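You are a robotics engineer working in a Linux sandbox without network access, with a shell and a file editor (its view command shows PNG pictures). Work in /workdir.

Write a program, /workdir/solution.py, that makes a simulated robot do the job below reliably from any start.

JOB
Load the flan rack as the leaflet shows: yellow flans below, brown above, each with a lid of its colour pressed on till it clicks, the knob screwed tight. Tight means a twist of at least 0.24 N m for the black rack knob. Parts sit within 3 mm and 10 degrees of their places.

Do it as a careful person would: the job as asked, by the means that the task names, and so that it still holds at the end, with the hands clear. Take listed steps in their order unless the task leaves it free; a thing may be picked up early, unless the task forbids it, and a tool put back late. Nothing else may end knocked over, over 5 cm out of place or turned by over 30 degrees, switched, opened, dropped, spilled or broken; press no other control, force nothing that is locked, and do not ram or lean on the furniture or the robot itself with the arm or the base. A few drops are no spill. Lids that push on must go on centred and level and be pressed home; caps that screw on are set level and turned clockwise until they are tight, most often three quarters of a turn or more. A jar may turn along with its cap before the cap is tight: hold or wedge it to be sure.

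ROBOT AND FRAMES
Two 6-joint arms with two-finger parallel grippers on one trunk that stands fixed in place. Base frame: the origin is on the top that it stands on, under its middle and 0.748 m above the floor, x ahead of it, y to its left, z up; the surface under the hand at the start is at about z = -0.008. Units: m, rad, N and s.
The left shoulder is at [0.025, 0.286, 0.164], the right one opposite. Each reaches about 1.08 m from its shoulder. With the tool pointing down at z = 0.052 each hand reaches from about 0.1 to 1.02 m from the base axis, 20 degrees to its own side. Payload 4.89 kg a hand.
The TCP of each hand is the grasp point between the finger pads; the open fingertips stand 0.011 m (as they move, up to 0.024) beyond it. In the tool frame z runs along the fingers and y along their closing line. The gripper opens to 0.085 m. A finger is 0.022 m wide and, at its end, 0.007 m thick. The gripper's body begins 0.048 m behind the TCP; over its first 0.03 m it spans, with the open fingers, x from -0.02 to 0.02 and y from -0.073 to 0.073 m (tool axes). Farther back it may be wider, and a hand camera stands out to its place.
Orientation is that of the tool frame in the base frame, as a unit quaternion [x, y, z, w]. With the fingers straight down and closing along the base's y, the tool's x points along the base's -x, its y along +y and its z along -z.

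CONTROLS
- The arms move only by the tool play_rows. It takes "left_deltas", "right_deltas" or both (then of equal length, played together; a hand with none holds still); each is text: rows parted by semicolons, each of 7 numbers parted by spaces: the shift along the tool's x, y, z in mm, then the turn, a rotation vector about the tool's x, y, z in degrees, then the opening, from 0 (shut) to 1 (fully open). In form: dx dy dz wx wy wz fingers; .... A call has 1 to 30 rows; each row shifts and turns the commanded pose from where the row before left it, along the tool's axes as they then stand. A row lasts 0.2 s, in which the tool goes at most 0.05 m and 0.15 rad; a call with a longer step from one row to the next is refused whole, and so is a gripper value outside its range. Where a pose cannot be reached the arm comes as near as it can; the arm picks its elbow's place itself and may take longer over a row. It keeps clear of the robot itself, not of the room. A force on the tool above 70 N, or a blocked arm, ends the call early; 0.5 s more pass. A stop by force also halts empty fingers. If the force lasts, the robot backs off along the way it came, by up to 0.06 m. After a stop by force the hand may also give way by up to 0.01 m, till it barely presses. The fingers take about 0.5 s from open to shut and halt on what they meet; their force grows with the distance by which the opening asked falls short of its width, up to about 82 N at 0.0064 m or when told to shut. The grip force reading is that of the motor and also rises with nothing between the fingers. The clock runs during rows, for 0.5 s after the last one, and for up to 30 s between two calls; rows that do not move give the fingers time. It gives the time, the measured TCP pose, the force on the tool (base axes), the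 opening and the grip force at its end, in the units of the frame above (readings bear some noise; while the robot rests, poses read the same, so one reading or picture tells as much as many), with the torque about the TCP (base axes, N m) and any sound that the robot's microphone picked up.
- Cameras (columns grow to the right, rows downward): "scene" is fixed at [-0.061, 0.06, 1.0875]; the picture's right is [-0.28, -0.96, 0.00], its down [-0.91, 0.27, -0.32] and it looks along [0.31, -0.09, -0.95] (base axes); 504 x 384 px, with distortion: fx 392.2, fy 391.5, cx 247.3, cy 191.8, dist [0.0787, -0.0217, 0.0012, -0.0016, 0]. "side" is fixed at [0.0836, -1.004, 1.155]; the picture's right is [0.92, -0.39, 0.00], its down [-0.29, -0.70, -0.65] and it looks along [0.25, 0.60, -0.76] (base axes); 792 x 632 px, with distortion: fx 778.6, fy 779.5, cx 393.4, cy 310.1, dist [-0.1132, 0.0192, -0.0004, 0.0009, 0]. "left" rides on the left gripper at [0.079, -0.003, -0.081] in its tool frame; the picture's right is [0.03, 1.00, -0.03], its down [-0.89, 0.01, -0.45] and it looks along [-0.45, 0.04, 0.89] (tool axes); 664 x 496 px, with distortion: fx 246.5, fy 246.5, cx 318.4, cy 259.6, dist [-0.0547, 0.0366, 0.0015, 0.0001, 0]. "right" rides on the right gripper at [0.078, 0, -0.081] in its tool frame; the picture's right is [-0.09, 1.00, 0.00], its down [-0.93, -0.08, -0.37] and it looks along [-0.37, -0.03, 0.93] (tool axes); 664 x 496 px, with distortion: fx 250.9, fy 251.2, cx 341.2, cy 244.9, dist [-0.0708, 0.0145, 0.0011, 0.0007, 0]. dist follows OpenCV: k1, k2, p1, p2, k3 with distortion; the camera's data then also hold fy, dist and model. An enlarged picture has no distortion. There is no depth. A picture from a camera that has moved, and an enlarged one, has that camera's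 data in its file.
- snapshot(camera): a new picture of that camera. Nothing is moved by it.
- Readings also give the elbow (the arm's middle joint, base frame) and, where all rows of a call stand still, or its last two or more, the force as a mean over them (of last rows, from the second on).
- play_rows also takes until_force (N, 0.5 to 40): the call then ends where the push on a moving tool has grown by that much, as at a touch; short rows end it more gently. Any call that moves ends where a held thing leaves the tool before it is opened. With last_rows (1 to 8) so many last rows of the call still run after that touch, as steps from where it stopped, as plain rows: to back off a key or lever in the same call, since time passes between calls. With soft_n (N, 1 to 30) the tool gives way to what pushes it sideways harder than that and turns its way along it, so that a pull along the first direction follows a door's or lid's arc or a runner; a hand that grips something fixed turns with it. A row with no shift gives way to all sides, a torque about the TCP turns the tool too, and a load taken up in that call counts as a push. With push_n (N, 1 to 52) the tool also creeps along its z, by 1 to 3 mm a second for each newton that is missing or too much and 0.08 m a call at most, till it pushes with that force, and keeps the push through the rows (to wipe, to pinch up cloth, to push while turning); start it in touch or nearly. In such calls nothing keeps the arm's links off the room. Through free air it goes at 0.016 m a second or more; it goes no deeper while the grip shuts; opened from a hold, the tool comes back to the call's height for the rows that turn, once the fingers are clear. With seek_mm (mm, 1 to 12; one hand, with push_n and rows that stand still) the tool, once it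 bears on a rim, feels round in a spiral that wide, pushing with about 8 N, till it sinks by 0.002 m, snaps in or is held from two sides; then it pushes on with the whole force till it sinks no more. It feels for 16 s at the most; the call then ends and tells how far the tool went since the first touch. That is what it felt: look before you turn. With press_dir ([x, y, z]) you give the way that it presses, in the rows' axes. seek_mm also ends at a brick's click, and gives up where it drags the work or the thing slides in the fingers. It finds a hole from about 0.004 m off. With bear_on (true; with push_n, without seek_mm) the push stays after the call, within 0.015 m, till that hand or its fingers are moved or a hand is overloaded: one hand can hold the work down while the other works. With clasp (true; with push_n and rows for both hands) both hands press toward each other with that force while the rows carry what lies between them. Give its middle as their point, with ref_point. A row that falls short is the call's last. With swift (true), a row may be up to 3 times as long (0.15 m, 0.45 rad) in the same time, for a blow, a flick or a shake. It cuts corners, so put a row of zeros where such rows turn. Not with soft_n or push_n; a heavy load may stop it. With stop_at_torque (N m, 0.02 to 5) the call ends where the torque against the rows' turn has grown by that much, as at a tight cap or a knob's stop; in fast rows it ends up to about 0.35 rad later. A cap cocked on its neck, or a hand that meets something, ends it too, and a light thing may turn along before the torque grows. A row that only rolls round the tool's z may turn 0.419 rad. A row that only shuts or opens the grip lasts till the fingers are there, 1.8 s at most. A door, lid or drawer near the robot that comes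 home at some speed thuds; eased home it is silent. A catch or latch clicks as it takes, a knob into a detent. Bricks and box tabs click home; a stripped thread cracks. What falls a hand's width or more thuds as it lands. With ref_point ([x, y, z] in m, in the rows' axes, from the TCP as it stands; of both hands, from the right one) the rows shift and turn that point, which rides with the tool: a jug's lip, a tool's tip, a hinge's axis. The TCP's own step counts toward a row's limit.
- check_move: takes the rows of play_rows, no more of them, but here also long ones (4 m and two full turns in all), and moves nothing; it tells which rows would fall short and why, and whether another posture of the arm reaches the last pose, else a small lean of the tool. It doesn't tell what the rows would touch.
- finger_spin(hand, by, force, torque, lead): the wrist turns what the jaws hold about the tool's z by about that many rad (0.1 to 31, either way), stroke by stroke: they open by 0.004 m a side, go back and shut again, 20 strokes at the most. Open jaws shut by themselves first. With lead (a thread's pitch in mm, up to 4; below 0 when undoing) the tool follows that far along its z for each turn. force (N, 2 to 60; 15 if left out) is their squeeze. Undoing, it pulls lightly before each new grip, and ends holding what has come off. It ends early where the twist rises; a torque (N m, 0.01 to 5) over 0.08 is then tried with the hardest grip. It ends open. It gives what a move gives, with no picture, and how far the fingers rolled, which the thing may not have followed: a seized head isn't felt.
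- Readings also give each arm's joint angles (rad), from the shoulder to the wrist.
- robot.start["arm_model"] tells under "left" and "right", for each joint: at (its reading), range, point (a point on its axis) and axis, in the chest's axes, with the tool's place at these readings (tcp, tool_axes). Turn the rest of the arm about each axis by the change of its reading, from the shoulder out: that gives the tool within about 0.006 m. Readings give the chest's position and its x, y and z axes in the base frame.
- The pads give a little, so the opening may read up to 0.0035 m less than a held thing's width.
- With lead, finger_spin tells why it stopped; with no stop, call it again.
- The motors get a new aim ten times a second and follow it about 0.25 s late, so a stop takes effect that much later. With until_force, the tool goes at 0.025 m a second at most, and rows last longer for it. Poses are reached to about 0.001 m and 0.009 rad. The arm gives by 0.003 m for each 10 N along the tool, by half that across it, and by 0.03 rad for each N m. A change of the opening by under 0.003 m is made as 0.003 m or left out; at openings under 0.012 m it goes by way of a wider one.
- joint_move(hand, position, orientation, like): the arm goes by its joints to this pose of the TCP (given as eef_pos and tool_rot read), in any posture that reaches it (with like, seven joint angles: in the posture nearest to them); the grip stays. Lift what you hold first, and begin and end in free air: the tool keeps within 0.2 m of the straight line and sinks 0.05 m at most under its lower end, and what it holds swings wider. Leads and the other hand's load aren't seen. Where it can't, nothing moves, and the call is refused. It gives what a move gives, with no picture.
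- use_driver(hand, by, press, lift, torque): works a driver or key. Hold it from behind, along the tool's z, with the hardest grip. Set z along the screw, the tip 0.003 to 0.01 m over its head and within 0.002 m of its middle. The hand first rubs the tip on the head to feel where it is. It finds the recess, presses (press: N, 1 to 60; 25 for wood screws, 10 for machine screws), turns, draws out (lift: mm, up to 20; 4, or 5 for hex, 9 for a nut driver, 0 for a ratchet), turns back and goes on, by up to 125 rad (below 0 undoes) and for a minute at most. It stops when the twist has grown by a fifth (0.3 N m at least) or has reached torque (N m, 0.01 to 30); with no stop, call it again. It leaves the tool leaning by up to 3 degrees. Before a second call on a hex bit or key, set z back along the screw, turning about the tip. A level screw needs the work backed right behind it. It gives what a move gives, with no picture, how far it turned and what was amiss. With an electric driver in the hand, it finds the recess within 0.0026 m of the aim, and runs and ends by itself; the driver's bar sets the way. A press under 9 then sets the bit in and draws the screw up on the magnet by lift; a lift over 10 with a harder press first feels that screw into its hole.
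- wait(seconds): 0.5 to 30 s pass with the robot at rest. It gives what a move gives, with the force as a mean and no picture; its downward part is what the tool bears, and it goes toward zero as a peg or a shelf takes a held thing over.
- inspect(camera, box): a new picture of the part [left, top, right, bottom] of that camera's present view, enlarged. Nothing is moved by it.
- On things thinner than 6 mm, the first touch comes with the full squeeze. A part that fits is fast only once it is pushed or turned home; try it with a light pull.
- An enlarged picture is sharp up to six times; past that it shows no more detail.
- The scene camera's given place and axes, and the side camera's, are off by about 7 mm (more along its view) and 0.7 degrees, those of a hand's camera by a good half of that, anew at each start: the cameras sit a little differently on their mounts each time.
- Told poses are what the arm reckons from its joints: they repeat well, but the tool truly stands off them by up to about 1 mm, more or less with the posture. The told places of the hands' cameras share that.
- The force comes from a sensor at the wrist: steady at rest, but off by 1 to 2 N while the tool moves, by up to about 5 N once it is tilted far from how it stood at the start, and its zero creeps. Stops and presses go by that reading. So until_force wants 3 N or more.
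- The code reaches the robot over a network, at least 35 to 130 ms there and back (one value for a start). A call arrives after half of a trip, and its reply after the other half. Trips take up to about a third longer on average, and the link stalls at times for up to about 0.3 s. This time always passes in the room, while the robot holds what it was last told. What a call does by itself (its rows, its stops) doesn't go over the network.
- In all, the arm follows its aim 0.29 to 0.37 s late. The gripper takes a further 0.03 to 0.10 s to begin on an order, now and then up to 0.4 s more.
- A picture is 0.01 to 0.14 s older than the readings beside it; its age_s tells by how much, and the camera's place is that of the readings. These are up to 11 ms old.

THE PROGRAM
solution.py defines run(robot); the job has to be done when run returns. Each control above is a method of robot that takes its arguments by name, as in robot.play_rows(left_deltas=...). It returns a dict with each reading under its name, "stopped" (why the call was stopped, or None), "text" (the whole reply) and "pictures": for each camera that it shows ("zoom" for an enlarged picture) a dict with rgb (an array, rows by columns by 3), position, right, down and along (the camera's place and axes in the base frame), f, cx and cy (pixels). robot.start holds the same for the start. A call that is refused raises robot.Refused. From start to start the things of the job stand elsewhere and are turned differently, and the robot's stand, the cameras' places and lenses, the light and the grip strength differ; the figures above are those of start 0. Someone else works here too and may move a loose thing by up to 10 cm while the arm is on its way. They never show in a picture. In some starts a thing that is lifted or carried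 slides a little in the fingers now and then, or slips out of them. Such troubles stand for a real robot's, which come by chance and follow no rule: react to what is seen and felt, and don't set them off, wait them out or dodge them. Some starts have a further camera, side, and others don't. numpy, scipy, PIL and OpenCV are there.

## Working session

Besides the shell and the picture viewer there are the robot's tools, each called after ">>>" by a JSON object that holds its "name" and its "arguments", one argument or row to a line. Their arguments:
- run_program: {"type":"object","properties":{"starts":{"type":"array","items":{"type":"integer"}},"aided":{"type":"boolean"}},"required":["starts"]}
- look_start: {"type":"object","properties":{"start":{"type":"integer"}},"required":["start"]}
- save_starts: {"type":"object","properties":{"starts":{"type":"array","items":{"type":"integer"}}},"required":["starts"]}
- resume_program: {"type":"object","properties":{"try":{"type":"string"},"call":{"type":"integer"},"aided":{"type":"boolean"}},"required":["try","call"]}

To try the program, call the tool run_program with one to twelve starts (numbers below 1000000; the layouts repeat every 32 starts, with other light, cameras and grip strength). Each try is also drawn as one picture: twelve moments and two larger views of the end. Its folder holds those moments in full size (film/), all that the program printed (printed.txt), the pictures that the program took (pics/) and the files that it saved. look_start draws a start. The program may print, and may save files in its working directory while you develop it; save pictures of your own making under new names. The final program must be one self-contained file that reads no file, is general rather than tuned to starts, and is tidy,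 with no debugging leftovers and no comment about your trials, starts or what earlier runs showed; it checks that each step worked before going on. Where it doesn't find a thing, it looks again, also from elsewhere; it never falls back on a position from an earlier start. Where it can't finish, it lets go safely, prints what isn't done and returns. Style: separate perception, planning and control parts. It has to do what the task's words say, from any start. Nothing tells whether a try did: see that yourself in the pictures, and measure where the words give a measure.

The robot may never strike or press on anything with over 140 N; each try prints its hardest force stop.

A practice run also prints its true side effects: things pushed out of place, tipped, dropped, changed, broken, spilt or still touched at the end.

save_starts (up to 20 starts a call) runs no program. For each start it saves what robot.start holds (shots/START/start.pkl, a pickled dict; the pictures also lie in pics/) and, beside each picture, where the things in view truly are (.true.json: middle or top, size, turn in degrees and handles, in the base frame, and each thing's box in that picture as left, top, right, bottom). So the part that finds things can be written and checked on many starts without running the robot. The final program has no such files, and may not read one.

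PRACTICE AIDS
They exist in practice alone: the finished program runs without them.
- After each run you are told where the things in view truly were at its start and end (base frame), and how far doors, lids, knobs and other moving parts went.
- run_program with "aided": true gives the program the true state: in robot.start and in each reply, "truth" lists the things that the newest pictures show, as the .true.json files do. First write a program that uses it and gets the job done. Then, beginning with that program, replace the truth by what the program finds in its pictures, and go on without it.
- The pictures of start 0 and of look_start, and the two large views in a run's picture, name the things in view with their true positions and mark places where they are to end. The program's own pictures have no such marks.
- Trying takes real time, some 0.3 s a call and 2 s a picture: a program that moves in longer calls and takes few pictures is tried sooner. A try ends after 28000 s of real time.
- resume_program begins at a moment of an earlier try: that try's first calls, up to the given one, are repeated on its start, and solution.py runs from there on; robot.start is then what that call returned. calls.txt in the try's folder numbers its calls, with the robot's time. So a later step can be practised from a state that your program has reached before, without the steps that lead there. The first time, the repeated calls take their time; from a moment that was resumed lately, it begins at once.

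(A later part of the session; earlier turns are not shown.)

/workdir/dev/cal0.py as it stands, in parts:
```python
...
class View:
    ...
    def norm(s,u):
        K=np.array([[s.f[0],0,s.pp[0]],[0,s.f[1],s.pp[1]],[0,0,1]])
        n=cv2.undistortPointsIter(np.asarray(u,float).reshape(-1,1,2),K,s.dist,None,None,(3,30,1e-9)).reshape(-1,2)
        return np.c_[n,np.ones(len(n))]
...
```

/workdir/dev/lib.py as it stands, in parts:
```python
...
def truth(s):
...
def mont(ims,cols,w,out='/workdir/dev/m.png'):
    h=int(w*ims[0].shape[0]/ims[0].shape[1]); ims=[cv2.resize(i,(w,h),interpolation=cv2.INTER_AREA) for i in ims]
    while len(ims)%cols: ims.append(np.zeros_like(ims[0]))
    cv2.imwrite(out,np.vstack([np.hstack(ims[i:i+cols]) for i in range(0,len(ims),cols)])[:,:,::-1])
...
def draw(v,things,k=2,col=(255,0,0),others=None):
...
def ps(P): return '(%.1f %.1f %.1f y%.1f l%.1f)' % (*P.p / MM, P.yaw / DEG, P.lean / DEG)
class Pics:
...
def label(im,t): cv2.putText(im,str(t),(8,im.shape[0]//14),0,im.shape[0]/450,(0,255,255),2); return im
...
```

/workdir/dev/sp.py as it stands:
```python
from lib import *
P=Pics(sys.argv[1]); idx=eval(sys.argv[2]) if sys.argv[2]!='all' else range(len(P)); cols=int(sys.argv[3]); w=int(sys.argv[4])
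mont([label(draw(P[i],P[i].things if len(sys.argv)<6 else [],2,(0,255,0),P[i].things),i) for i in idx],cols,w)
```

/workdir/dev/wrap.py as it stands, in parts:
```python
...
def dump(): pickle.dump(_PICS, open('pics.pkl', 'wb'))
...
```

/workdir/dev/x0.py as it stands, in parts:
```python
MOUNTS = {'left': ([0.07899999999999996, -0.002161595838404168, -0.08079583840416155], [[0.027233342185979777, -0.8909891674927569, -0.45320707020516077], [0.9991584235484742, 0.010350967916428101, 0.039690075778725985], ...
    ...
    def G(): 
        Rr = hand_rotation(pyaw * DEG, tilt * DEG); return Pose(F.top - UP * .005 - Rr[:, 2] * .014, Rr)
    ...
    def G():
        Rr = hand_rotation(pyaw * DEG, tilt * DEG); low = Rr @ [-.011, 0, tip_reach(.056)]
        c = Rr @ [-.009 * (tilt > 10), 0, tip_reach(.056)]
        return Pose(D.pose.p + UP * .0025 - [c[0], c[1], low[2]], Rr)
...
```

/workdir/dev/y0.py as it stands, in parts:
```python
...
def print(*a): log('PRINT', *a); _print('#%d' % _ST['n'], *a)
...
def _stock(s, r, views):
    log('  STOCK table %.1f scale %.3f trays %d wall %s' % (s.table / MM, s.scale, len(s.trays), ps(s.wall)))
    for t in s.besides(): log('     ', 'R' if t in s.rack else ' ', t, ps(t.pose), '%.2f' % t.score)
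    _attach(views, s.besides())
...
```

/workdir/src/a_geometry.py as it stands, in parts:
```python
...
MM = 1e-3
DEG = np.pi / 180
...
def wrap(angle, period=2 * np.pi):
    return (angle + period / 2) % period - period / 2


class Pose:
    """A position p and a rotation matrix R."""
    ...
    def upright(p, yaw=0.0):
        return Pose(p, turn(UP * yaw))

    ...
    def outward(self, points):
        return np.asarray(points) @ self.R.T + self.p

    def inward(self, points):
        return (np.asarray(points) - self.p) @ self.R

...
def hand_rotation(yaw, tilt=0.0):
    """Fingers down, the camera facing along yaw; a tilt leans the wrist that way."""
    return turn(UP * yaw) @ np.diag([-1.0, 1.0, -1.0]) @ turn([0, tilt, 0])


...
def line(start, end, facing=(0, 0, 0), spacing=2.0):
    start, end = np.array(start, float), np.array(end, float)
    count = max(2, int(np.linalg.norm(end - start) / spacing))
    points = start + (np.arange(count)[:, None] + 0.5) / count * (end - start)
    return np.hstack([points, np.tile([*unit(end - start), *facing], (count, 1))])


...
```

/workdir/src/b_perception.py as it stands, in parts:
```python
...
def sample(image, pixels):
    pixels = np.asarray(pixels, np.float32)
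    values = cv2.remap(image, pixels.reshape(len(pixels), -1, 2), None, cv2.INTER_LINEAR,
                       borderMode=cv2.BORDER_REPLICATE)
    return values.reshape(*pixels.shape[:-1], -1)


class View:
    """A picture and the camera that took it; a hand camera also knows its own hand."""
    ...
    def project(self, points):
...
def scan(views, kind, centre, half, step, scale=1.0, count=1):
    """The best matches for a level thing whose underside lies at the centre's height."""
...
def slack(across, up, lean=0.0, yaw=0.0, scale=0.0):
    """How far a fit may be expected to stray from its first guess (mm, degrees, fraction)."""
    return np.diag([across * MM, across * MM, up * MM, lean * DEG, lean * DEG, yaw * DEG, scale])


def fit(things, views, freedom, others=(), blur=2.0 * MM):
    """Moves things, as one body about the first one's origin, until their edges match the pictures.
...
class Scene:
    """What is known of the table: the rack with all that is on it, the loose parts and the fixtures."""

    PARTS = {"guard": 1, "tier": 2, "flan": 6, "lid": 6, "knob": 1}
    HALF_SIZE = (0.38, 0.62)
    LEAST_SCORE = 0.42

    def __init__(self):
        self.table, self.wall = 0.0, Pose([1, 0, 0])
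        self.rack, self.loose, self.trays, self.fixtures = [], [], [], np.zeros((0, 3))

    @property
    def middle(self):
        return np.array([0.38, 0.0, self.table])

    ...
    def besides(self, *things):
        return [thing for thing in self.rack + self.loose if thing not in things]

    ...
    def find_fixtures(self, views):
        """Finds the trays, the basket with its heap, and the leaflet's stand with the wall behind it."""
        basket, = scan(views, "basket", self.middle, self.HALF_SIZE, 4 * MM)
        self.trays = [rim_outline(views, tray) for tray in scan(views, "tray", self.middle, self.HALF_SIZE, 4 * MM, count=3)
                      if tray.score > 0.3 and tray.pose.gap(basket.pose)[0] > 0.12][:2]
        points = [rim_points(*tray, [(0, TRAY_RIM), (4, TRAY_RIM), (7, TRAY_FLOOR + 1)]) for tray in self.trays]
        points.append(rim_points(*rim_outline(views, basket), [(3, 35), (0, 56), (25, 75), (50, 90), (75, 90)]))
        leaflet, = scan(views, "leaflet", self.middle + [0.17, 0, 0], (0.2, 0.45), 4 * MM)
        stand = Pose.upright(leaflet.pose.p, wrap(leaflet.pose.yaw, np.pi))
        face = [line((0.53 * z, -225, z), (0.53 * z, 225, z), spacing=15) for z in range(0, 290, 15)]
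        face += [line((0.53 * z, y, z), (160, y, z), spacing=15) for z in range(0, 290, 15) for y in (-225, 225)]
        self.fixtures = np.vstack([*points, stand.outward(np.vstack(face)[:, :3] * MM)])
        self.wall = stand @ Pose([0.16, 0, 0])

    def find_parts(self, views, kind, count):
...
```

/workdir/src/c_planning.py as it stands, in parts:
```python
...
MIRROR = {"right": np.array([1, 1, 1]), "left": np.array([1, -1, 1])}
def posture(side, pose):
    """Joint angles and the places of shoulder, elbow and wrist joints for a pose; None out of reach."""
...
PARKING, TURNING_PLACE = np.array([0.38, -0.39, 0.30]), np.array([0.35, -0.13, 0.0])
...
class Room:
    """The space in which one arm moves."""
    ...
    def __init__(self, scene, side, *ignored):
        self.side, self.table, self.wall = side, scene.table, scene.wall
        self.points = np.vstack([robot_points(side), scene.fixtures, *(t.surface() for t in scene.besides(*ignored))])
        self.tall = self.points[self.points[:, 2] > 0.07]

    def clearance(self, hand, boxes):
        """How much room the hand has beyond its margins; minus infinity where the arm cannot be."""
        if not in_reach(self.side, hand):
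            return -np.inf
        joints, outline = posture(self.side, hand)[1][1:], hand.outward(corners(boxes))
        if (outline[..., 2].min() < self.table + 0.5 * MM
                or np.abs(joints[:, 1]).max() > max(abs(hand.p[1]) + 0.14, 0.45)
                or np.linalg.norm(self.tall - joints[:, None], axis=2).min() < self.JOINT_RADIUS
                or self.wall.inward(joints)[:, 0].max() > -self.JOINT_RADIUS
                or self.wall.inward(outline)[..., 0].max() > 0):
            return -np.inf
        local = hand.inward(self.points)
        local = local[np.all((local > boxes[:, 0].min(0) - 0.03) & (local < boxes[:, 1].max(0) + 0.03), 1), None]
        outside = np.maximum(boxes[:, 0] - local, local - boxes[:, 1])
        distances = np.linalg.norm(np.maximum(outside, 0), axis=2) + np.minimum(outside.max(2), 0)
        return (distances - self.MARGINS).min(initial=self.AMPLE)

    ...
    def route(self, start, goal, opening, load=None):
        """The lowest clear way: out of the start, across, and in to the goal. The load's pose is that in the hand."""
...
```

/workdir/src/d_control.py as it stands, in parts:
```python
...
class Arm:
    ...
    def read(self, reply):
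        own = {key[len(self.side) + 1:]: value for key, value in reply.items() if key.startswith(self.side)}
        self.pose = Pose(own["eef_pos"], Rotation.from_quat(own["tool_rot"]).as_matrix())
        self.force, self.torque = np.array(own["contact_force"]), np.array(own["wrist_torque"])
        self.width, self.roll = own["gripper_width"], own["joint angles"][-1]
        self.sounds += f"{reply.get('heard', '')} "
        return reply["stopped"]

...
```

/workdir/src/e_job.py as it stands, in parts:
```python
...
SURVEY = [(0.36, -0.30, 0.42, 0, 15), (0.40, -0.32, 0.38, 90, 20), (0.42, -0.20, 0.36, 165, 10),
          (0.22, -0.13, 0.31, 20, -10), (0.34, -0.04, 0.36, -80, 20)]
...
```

View /workdir/dev/m.png

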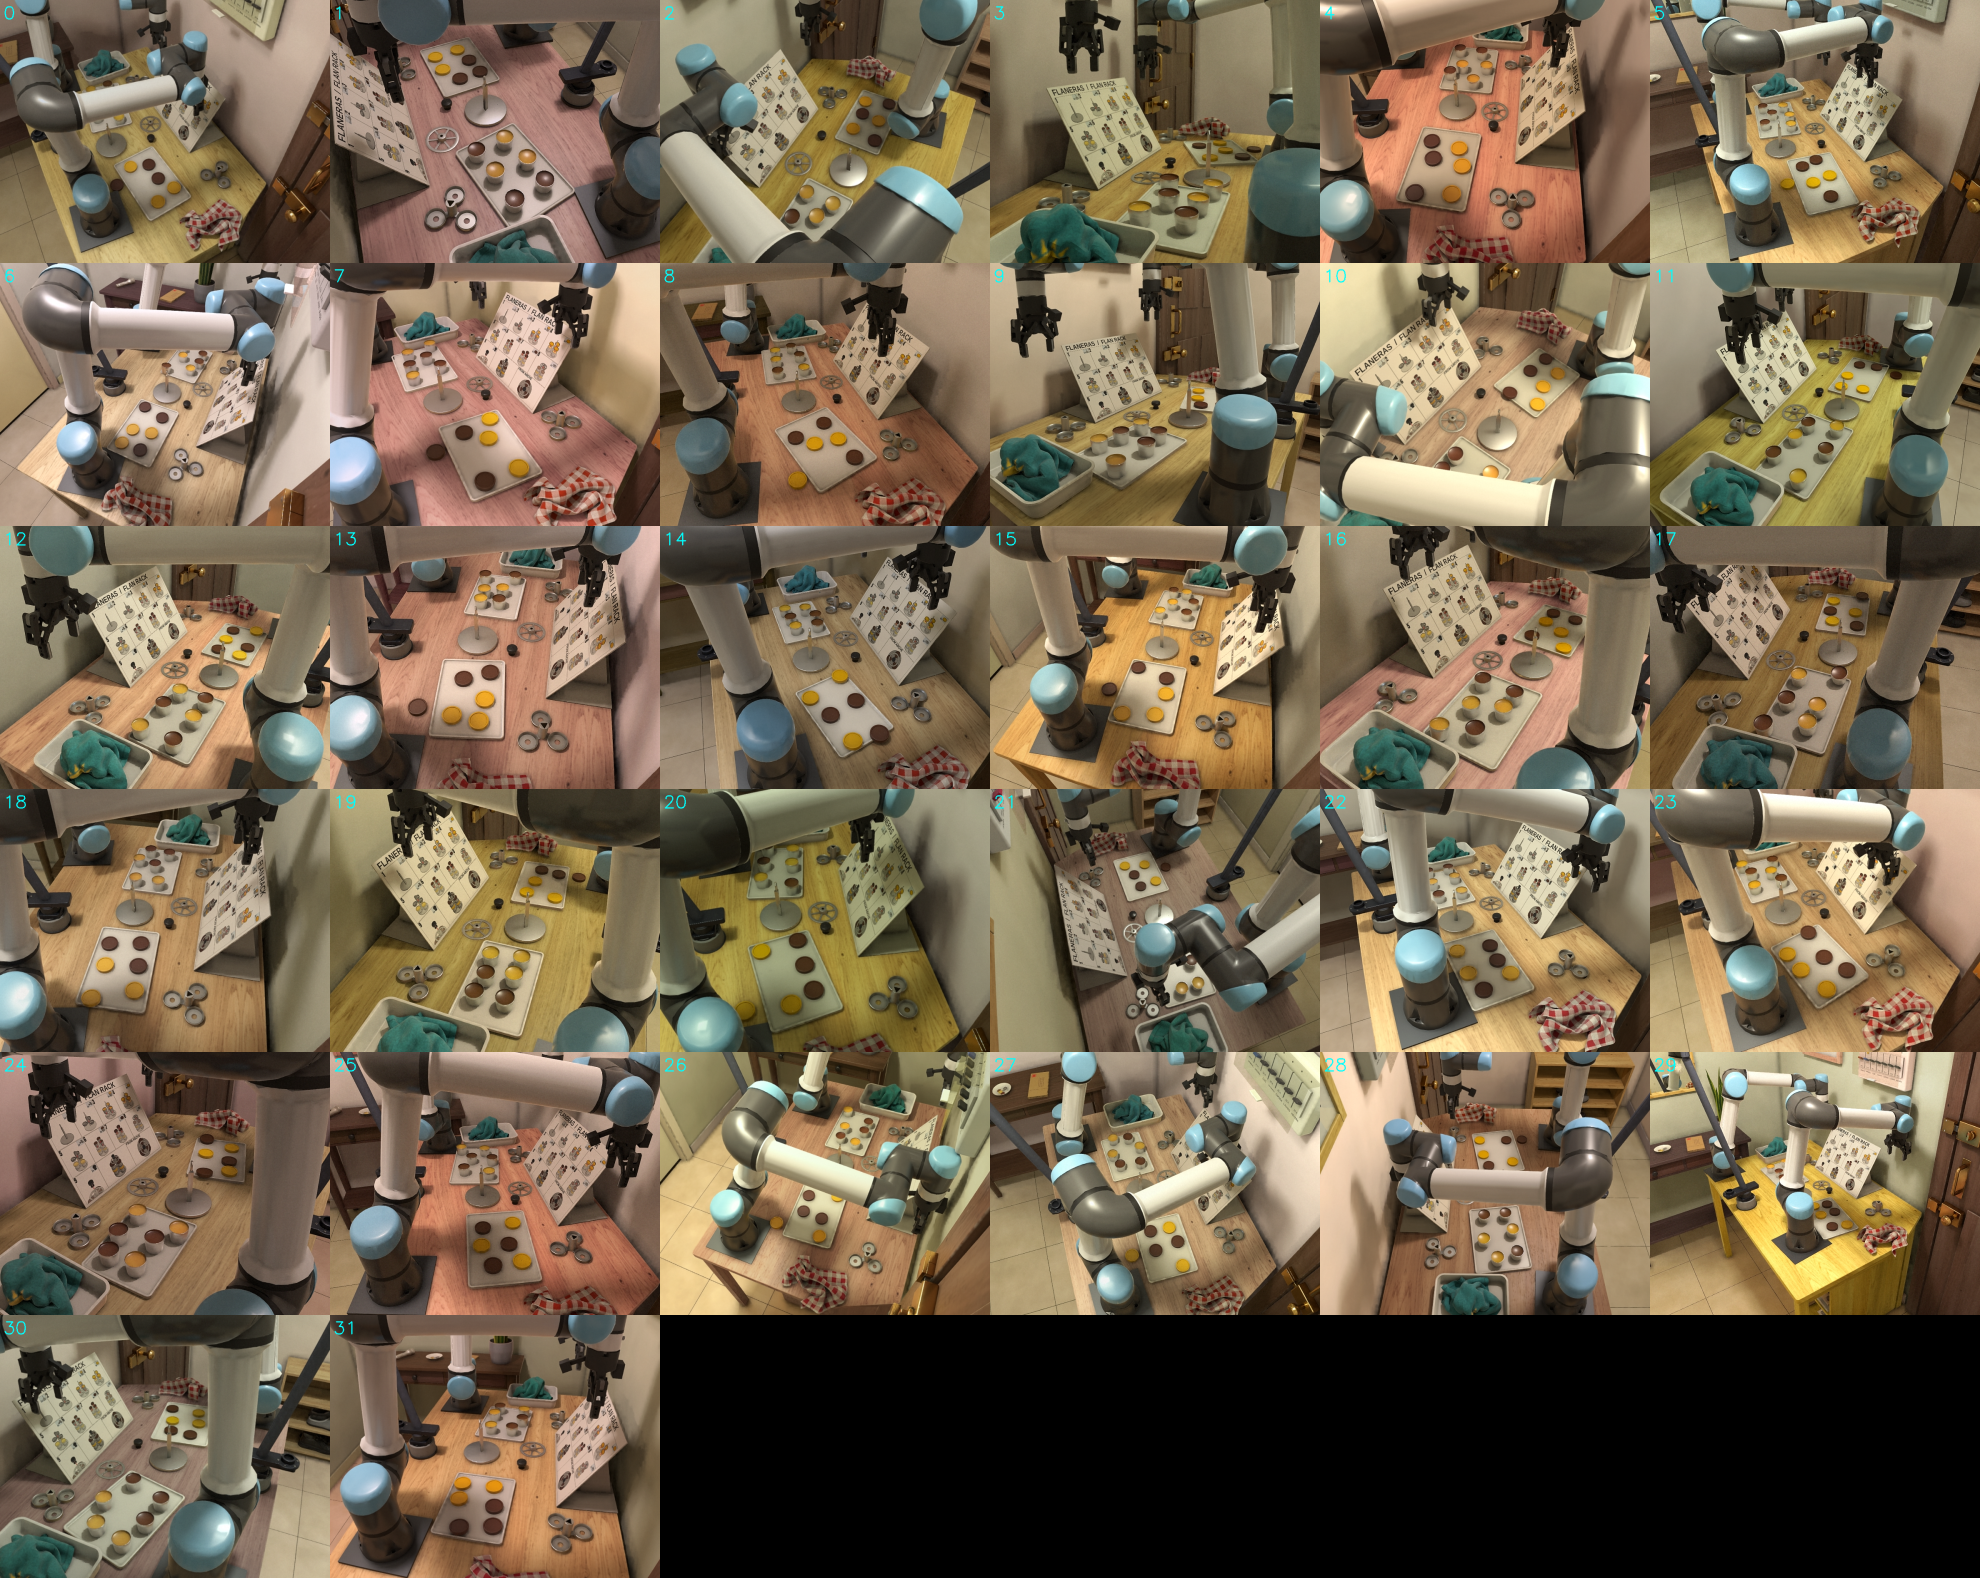

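```bash
cd /workdir/dev; ls /tmp/sc*.pkl; cat > t14.py <<'E'
from lib import *
ims=[];ims2=[]
for s in [0,3,6,11,15,17,19,21,24,29]:
    sc=pickle.load(open(f'/tmp/sc{s}.pkl','rb')); d=pickle.load(open(f'/workdir/shots/{s}/start.pkl','rb'))
    print(s,ps(sc.wall),[ (t.kind,(sc.wall.inward(t.pose.p)[:2]/MM).round()) for t in sc.besides() if t.kind in('tier','foot')])
    v=View(d['pictures']['scene'])
    y,x=np.meshgrid(np.arange(.9,-.9,-.003),np.arange(.15,-.9,-.003))
    g=sc.wall.outward(np.stack([x,y,0*x],-1)); im=sample(v.rgb,v.project(g)).copy()
    for k in range(-8,9): cv2.line(im,(int((.9-k*.1)/.003),40),(int((.9-k*.1)/.003),60 if k else 80),(255,0,0))
    ims.append(label(im,s))
    if s in(0,29):
        v=View(d['pictures']['side'])
        y,z=np.meshgrid(np.arange(.9,-.9,-.003),np.arange(1.05,0,-.003))
        g=sc.wall.outward(np.stack([0*y-.02,y,z],-1)); im=sample(v.rgb,v.project(g)).copy()
        for k in range(-8,9): cv2.line(im,(int((.9-k*.1)/.003),0),(int((.9-k*.1)/.003),400),(255,0,0))
        for k in range(10): cv2.line(im,(0,int((1.05-k*.1)/.003)),(600,int((1.05-k*.1)/.003)),(255,0,0))
        ims2.append(label(im,s))
mont(ims+ims2,3,600)
E
python t14.py
```

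```text
/tmp/sc0.pkl
/tmp/sc11.pkl
/tmp/sc15.pkl
/tmp/sc17.pkl
/tmp/sc19.pkl
/tmp/sc21.pkl
/tmp/sc24.pkl
/tmp/sc29.pkl
/tmp/sc3.pkl
/tmp/sc6.pkl
0 (641.0 -38.3 -8.8 y6.4 l0.0) [('foot', array([-441.,   -5.])), ('tier', array([-156.,  311.])), ('tier', array([-118., -366.]))]
3 (685.9 -100.9 -0.7 y-1.7 l0.0) [('foot', array([-401.,   26.])), ('tier', array([-148.,  321.])), ('tier', array([-134., -354.]))]
6 (628.9 -108.0 -3.7 y-14.5 l0.0) [('foot', array([-386.,   23.])), ('tier', array([-174., -291.])), ('tier', array([-140.,  325.]))]
11 (650.0 -63.7 -9.2 y-12.9 l0.0) [('foot', array([-383.,   11.])), ('tier', array([-176., -347.])), ('tier', array([-113.,  269.]))]
15 (677.0 -46.2 -1.9 y-6.5 l0.0) [('foot', array([-383.,  -22.])), ('tier', array([-136., -331.])), ('tier', array([-86., 298.]))]
17 (661.8 -11.1 -8.7 y3.2 l0.0) [('foot', array([-413.,    5.])), ('tier', array([-194., -352.])), ('tier', array([-128.,  342.]))]
19 (686.0 -44.0 -2.6 y0.0 l0.0) [('foot', array([-382.,   16.])), ('tier', array([-182.,  322.])), ('tier', array([-161., -347.]))]
21 (684.4 -50.6 -8.3 y-8.1 l0.0) [('foot', array([-372.,   -8.])), ('tier', array([-141., -331.])), ('tier', array([-181.,  333.]))]
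24 (680.4 -158.6 -7.8 y-8.1 l0.0) [('foot', array([-399.,   26.])), ('tier', array([-205.,  294.])), ('tier', array([-146., -296.]))]
29 (661.4 -137.7 -2.0 y-4.9 l0.0) [('foot', array([-395.,   -3.])), ('tier', array([-132., -349.])), ('tier', array([-154.,  297.]))]
```

View /workdir/dev/m.png

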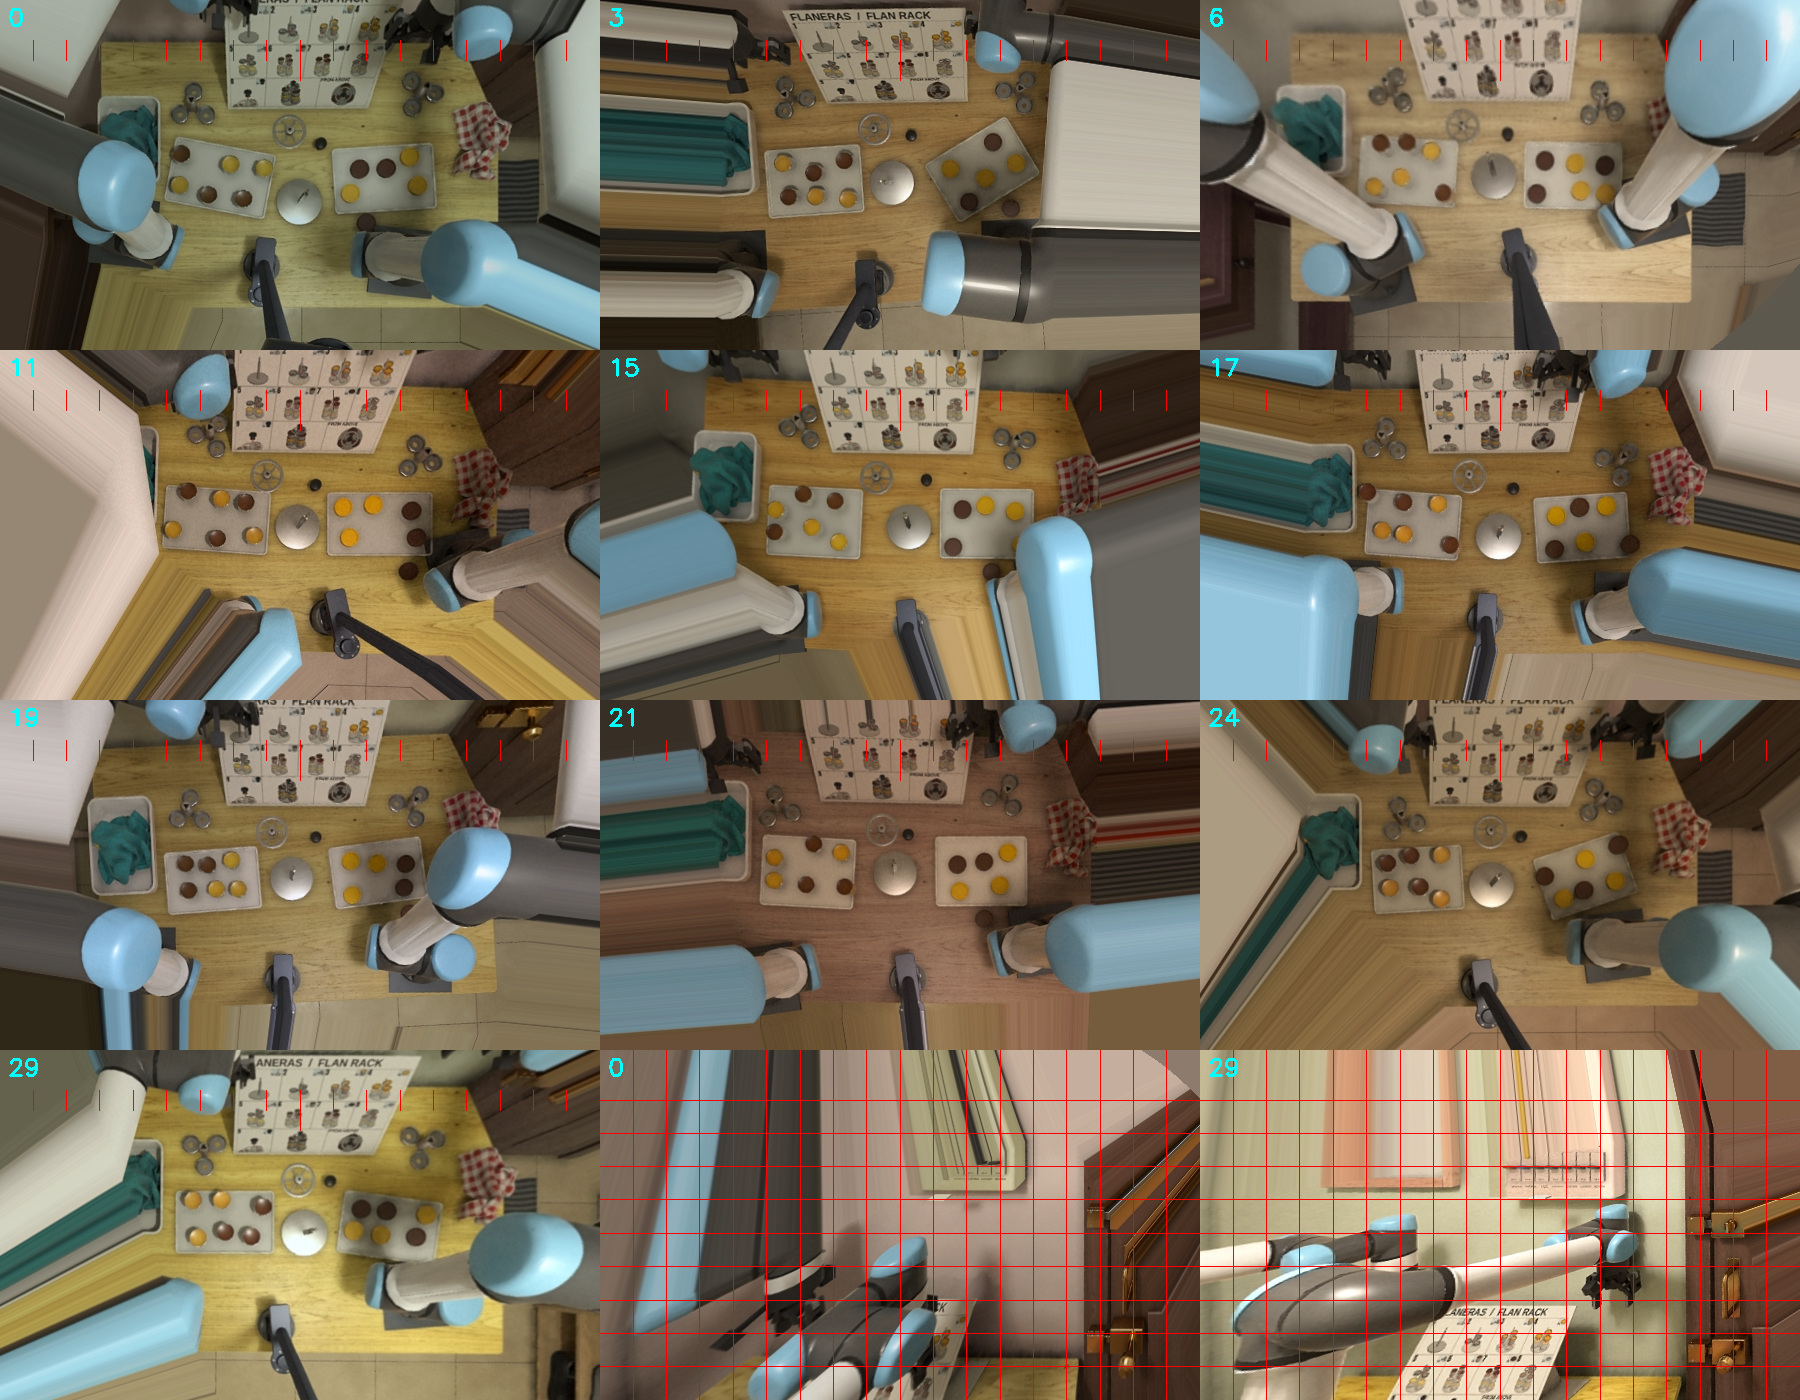

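```bash
cd /workdir/dev; python sp.py 020_start6 '[50,51,52]' 3 600; grep -n "  tier" ../runs/020_start6/dev.txt; cat > t15.py <<'E'
from lib import *
W={}
for s in range(32):
    d=pickle.load(open(f'/workdir/shots/{s}/start.pkl','rb')); T=truth(s); z=min(t.pose.p[2] for t in T if t.kind=='guard')
    V=[View(d['pictures'][c]) for c in ('scene','right','left')]
    l,=scan(V,'leaflet',np.array([.52,-.05,z]),(.15,.42),4*MM)
    w=Pose.upright(l.pose.p,wrap(l.pose.yaw,np.pi))@Pose([.16,0,0]); W[s]=(w.p,w.R)
    print(s,ps(w),'%.2f'%l.score,[(w.inward(t.pose.p)[:2]/MM).round() for t in T if t.kind in('guard',)])
pickle.dump(W,open('walls.pkl','wb'))
E
python t15.py
```

```text
29:        tier (387.8 -346.2 -4.2 y113.1 l0.0) 0.71
30:        tier (574.5 242.3 -4.2 y91.1 l0.0) 0.69
315:        tier (624.3 225.0 -4.2 y90.7 l0.0) 0.65
0 (634.5 -23.8 -8.0 y8.0 l0.0) 0.72 [array([-223.,   15.])]
1 (707.0 27.7 -9.0 y6.4 l0.0) 0.80 [array([-234.,   58.])]
2 (670.4 -172.6 -3.0 y-8.1 l0.0) 0.75 [array([-228.,   70.])]
3 (687.9 -86.9 -1.0 y-1.7 l0.0) 0.86 [array([-242.,   64.])]
4 (681.7 3.0 -1.0 y-9.7 l0.0) 0.72 [array([-248.,    1.])]
5 (678.5 4.2 0.0 y8.0 l0.0) 0.89 [array([-234.,  125.])]
6 (634.9 -106.0 -4.0 y-14.5 l0.0) 0.62 [array([-242.,  116.])]
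7 (697.0 32.9 -7.0 y11.1 l0.0) 0.82 [array([-235.,   50.])]
8 (677.0 32.9 -1.0 y11.1 l0.0) 0.67 [array([-236.,   68.])]
9 (706.4 -12.6 0.0 y-8.1 l0.0) 0.72 [array([-235.,   79.])]
10 (656.9 -33.3 -1.0 y-11.3 l0.0) 0.83 [array([-226.,   39.])]
11 (648.0 -69.7 -9.0 y-12.9 l0.0) 0.93 [array([-227.,  107.])]
12 (669.7 -65.0 -3.0 y-9.7 l0.0) 0.55 [array([-241.,   48.])]
13 (681.7 -17.0 -4.0 y-9.7 l0.0) 0.76 [array([-241.,   75.])]
14 (655.9 -29.6 -6.0 y1.6 l0.0) 0.77 [array([-230.,   91.])]
15 (675.0 -44.2 -2.0 y-6.5 l0.0) 0.94 [array([-232.,   75.])]
16 (696.0 -58.4 -3.0 y-0.2 l0.0) 0.68 [array([-258.,   41.])]
17 (659.8 -5.1 -8.0 y3.2 l0.0) 0.94 [array([-227.,   87.])]
18 (652.0 -37.7 -5.0 y-12.9 l0.0) 0.84 [array([-224.,   52.])]
19 (684.0 -38.4 -3.0 y-0.2 l0.0) 0.84 [array([-237.,   68.])]
20 (627.4 24.3 -1.0 y-4.9 l0.0) 0.74 [array([-247.,   -8.])]
21 (686.4 -52.6 -8.0 y-8.1 l0.0) 0.86 [array([-242.,   32.])]
22 (640.0 -106.0 -5.0 y0.0 l0.0) 0.80 [array([-224.,   76.])]
23 (627.9 -57.6 -2.0 y1.6 l0.0) 0.61 [array([-237.,   54.])]
24 (678.4 -152.6 -8.0 y-8.1 l0.0) 0.85 [array([-233.,   23.])]
25 (668.1 45.3 -7.0 y12.7 l0.0) 0.85 [array([-227.,   36.])]
26 (679.9 41.1 -4.0 y-1.7 l0.0) 0.72 [array([-232.,   65.])]
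27 (659.9 -58.9 -10.0 y-1.7 l0.0) 0.65 [array([-235.,   97.])]
28 (703.4 -0.7 -10.0 y4.8 l0.0) 0.80 [array([-229.,   28.])]
29 (659.4 -135.7 -2.0 y-4.9 l0.0) 0.93 [array([-234.,   14.])]
30 (676.0 25.6 -7.0 y-0.2 l0.0) 0.71 [array([-229.,   97.])]
31 (675.9 6.4 -7.0 y1.6 l0.0) 0.85 [array([-250.,   84.])]
```

View /workdir/dev/m.png

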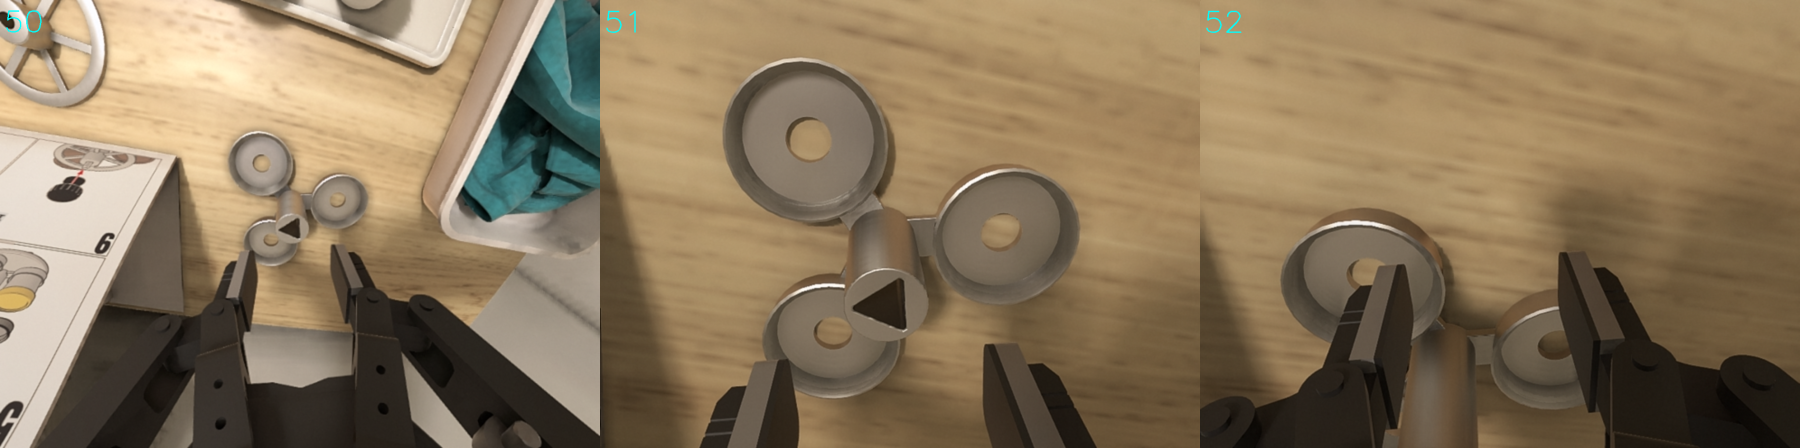

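```bash
cd /workdir; python - <<'E'
import re
def sub(f,a,b,n=1):
    s=open(f).read(); assert s.count(a)>=1,(f,a); open(f,'w').write(s.replace(a,b) if n==0 else s.replace(a,b,n))
B,C,D,J='src/b_perception.py','src/c_planning.py','src/d_control.py','src/e_job.py'
sub(B,"self.table, self.wall = 0.0, Pose([1, 0, 0])\n        self.rack, self.loose, self.trays, self.fixtures = [], [], [], np.zeros((0, 3))",
      "self.table, self.fixtures = 0.0, np.zeros((0, 3))\n        self.rack, self.loose, self.trays, self.walls = [], [], [], []")
sub(B,"and the leaflet's stand with the wall behind it.","and the leaflet's stand, which tells where the walls are.")
sub(B,"        self.wall = stand @ Pose([0.16, 0, 0])\n","        self.walls = [stand @ Pose.upright((x, y, 0), facing * DEG) for x, y, facing in self.WALLS]\n")
sub(B,"    LEAST_SCORE = 0.42\n","    WALLS = [(0.16, 0, 0), (0.19, -0.46, -62), (0, 0.66, 90)]\n    LEAST_SCORE = 0.42\n")
sub(C,"self.side, self.table, self.wall = side, scene.table, scene.wall","self.side, self.table, self.walls = side, scene.table, scene.walls")
sub(C,"""        if (outline[..., 2].min() < self.table + 0.5 * MM
                or np.abs(joints[:, 1]).max() > max(abs(hand.p[1]) + 0.14, 0.45)
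                or np.linalg.norm(self.tall - joints[:, None], axis=2).min() < self.JOINT_RADIUS
                or self.wall.inward(joints)[:, 0].max() > -self.JOINT_RADIUS
                or self.wall.inward(outline)[..., 0].max() > 0):
""","""        if (outline[..., 2].min() < self.table + 0.5 * MM or self.from_walls(outline) < 0
                or self.from_walls(joints) < self.JOINT_RADIUS
                or np.linalg.norm(self.tall - joints[:, None], axis=2).min() < self.JOINT_RADIUS):
""")
sub(C,"""    def clearance(self, hand, boxes):
""","""    def from_walls(self, points):
        \"\"\"The least distance from the walls and from what hangs high up on them.\"\"\"
        return -max(((wall.inward(points)[..., 0] + 0.05 * (points[..., 2] > 0.5)).max() for wall in self.walls), default=-1)

    def clearance(self, hand, boxes):
""")
sub('dev/y0.py',"ps(s.wall)","ps(s.walls[0])")
E
cd dev; cat > t16.py <<'E'
from lib import *
exec(open('x0.py').read().split('LENS')[0])
W=pickle.load(open('walls.pkl','rb'))
def walls(s):
    st=Pose(*W[s])@Pose([-.16,0,0]); return [st@Pose.upright((x,y,0),f*DEG) for x,y,f in Scene.WALLS]
if len(sys.argv)>1: SURVEY=eval(sys.argv[1])
for side in MIRROR:
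    room=Room(Scene(),side); m=Pose(*MOUNTS[side]); now=park=Pose(PARKING*MIRROR[side],hand_rotation(0)); G=[]
    for *place,yaw,tilt in SURVEY:
        R=hand_rotation(yaw*DEG*MIRROR[side][1],tilt*DEG); G.append(Pose(place*MIRROR[side]-R@m.p,R))
    for g in G+[park]:
        room.walls=[]; path=room.route(now,g,.085); now=g; o=[]
        for P in(path,[g]):
            J=np.vstack([posture(side,p)[1][1:] for p in P]); d=np.zeros((32,3))
            for s in range(32):
                for k,w in enumerate(walls(s)): room.walls=[w]; d[s,k]=room.from_walls(J)
            o+=[(d.min(0)/MM).round(),d.argmin(0)]
        print(side,ps(g),*o,(J[-1]/MM).round())
E
python t16.py
```

```text
right (416.0 -299.8 323.1 y0.0 l165.0) [ 53.  43. 763.] [6 4 2] [ 53.  50. 763.] [ 6 20  2] [ 479. -300.  557.]
right (399.8 -272.7 278.6 y90.0 l160.0) [ 53.  50. 665.] [ 6 20  2] [157. 144. 665.] [ 6 20  2] [ 400. -190.  506.]
right (357.9 -183.6 268.3 y165.0 l170.0) [157. 144. 660.] [ 6 20  2] [241. 228. 660.] [6 4 2] [ 317. -173.  507.]
right (306.1 -98.4 245.8 y20.0 l170.0) [220. 191. 625.] [ 6 20  2] [318. 284. 658.] [6 4 2] [ 267. -113.  484.]
right (348.4 -86.6 258.6 y-80.0 l160.0) [243. 219. 632.] [20 20  2] [247. 219. 699.] [20 20  2] [ 363. -168.  486.]
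right (380.0 -390.0 300.0 y0.0 l180.0) [102.  47. 690.] [6 4 2] [126.  47. 847.] [6 4 2] [ 380. -390.  542.]
left (415.4 302.2 321.5 y0.0 l165.0) [ 60. 684.  21.] [ 0 20 22] [ 60. 684.  53.] [ 0 20  2] [478. 302. 555.]
left (402.2 273.4 277.1 y-90.0 l160.0) [ 60. 611.  53.] [ 0 20  2] [150. 612. 144.] [ 0 20  2] [402. 191. 504.]
left (359.0 181.4 266.7 y-165.0 l170.0) [150. 612. 144.] [ 0 20  2] [236. 626. 216.] [ 0 20  2] [318. 171. 505.]
left (307.0 100.6 244.1 y-20.0 l170.0) [221. 591. 188.] [ 0 20  2] [327. 645. 269.] [ 0 20  2] [268. 115. 482.]
left (346.0 86.3 257.1 y80.0 l160.0) [241. 604. 215.] [ 0 20  2] [245. 657. 215.] [ 0 20  2] [360. 168. 484.]
left (380.0 390.0 300.0 y0.0 l180.0) [111. 632.  21.] [ 0 20 22] [145. 804.  21.] [ 0 20 22] [380. 390. 542.]
```

```bash
cd /workdir/dev; cat > t17.py <<'E'
from lib import *
for run in sys.argv[1:]:
    P=Pics(run); o=[]
    for i in range(min(len(P),110)):
        if 0<len(P.L[i]['things'])<2:
            v=P[i]; t=v.things[0]; f,=fit([t],[v],slack(.5,.3),[],1*MM); o.append('%d:%s%.0f %.2f'%(i,t.kind,np.linalg.norm(v.camera.p-t.top)/MM,f.score))
    print(*o,sep=' | ')
    print([len(e['things']) for e in P.L][:60])
E
python t17.py 020_start6 020_start0
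```

```text
16:tier160 0.76 | 17:tier106 0.74 | 19:tier156 0.67 | 21:flan172 0.86 | 22:flan119 0.82 | 24:flan161 0.80 | 26:flan172 0.87 | 27:flan119 0.73 | 29:flan161 0.72 | 31:flan173 0.90 | 32:flan119 0.71 | 34:flan160 0.83 | 36:lid175 0.89 | 37:lid122 0.85 | 39:lid168 0.87 | 41:lid175 0.90 | 42:lid121 0.87 | 44:lid167 0.87 | 46:lid181 0.93 | 47:lid126 0.95 | 49:lid176 0.92 | 51:tier161 0.69 | 52:tier108 0.08 | 64:tier160 0.69 | 65:tier108 0.73 | 67:tier148 0.69 | 69:flan171 0.93 | 70:flan119 0.86 | 72:flan162 0.84 | 74:flan172 0.88 | 75:flan120 0.83 | 77:flan162 0.86 | 79:flan171 0.90 | 80:flan119 0.88 | 82:flan161 0.89 | 84:lid177 0.96 | 85:lid124 0.94 | 87:lid173 0.92 | 89:lid173 0.91 | 90:lid119 0.91 | 92:lid160 0.76 | 94:lid181 0.93 | 95:lid126 0.89 | 97:lid173 0.87 | 99:guard175 0.75 | 100:guard120 0.80 | 102:guard162 0.74 | 104:knob173 0.78 | 105:knob119 0.84
[18, 18, 18, 18, 18, 18, 18, 18, 18, 18, 2, 2, 2, 2, 2, 0, 1, 1, 3, 1, 0, 1, 1, 4, 1, 0, 1, 1, 5, 1, 0, 1, 1, 6, 1, 0, 1, 1, 8, 1, 0, 1, 1, 9, 1, 0, 1, 1, 10, 1, 0, 1, 1, 27, 27, 27, 27, 27, 27, 27]
14:tier160 0.72 | 15:tier107 0.72 | 17:tier156 0.63 | 19:flan172 0.85 | 21:flan175 0.80 | 22:flan122 0.76 | 34:flan172 0.88 | 35:flan121 0.84 | 37:flan168 0.88 | 39:flan165 0.82 | 40:flan113 0.77 | 42:flan154 0.76 | 44:flan170 0.87 | 45:flan120 0.84 | 47:flan160 0.83 | 49:lid172 0.91 | 50:lid118 0.82 | 52:lid164 0.82 | 54:lid172 0.84 | 55:lid118 0.82 | 57:lid164 0.87 | 59:lid170 0.79 | 60:lid115 0.83 | 62:lid156 0.78 | 64:tier153 0.69 | 65:tier103 0.68 | 67:tier141 0.68 | 69:flan170 0.91 | 70:flan120 0.87 | 72:flan161 0.89 | 74:flan170 0.89 | 75:flan119 0.83 | 77:flan160 0.91 | 79:flan169 0.90 | 80:flan120 0.86 | 82:flan160 0.87 | 84:lid173 0.94 | 86:lid175 0.93 | 87:lid122 0.94 | 89:lid171 0.92 | 91:lid169 0.82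 | 92:lid115 0.87 | 94:lid155 0.72 | 96:lid171 0.76 | 97:lid115 0.88 | 99:lid155 0.79 | 101:guard169 0.74 | 102:guard116 0.80 | 104:guard157 0.63 | 106:knob167 0.83 | 107:knob114 0.82 | 109:knob154 0.81
[18, 18, 18, 18, 18, 18, 18, 18, 18, 18, 2, 2, 2, 0, 1, 1, 3, 1, 0, 1, 0, 1, 1, 21, 21, 21, 21, 21, 21, 21, 21, 21, 21, 0, 1, 1, 4, 1, 0, 1, 1, 5, 1, 0, 1, 1, 6, 1, 0, 1, 1, 8, 1, 0, 1, 1, 9, 1, 0, 1]
```

```bash
cd /workdir/dev; cat > sp.py <<'E'
from lib import *
P=Pics(sys.argv[1]); idx=eval(sys.argv[2]) if sys.argv[2]!='all' else range(len(P)); cols=int(sys.argv[3]); w=int(sys.argv[4])
mont([label(draw(v,v.things if len(sys.argv)<6 else [],2,(0,255,0),v.things),v.index) for v in (P[i] for i in idx)],cols,w)
E
python sp.py 020_start0 '[19,22,34,35,39,40]' 3 660; grep "locate" ../runs/020_start0/dev.txt ../runs/020_start6/dev.txt -h| awk '$0!~/l0\.[0-4]\)/' | cut -c1-130
```

```text
    locate tier (203.3 -91.4 7.2 y-164.3 l0.5) moved [-0.15 -0.29  0.61] dyaw -0.0 score 0.63
    locate yellow flan (204.9 260.2 1.0 y0.0 l1.7) moved [ 0.   -1.02  3.38] dyaw 0.0 score 0.83
    locate yellow flan (205.0 260.3 1.0 y-0.1 l1.7) moved [0.09 0.11 0.02] dyaw -0.1 score 0.74
    locate yellow flan (205.0 260.7 0.6 y-0.0 l1.7) moved [-0.02  0.33 -0.5 ] dyaw 0.0 score 0.68
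    locate yellow flan (206.8 260.3 1.0 y0.0 l1.3) moved [ 0.01 -0.64  3.38] dyaw 0.0 score 0.85
    locate yellow flan (248.1 -134.4 86.3 y-20.0 l1.6) moved [-0.46 -1.6  -0.03] dyaw 0.0 score 0.91
    locate yellow flan (280.4 121.6 -0.5 y-0.0 l0.5) moved [ 0.46  0.13 -1.02] dyaw -0.0 score 0.74
    locate brown flan (159.3 -104.5 63.7 y0.0 l2.0) moved [ 0.33 -0.08 -0.48] dyaw 0.0 score 0.94
    locate brown flan (215.2 -47.8 63.0 y60.0 l1.6) moved [ 1.48  1.11 -1.56] dyaw 0.0 score 0.98
    locate brown flan (234.4 -124.1 63.0 y-11.2 l0.8) moved [ 0.93 -0.24 -1.54] dyaw 0.0 score 0.96
    locate knob (424.6 -566.2 -12.4 y-0.4 l1.5) moved [5.43 1.26 2.88] dyaw -0.0 score 0.30
    locate yellow flan (354.9 164.6 3.6 y0.0 l0.5) moved [-1.31 -0.69  1.15] dyaw 0.0 score 0.87
    locate yellow flan (354.9 164.6 3.4 y0.0 l0.5) moved [ 0.03  0.01 -0.15] dyaw 0.0 score 0.80
    locate brown flan (228.9 152.7 7.3 y-0.0 l10.8) moved [-0.69 -0.9   1.76] dyaw 0.0 score 0.93
    locate brown flan (229.0 152.6 6.9 y0.9 l10.8) moved [ 0.13 -0.08 -0.41] dyaw 0.9 score 0.78
    locate brown flan (410.6 297.2 3.1 y-0.0 l0.8) moved [-0.56 -0.68  1.36] dyaw -0.0 score 0.89
    locate brown flan (396.1 225.3 3.5 y-0.0 l0.6) moved [-0.51 -0.42  1.63] dyaw -0.0 score 0.90
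    locate brown flan (396.0 225.3 3.0 y-0.2 l0.6) moved [-0.06 -0.02 -0.47] dyaw -0.2 score 0.64
```

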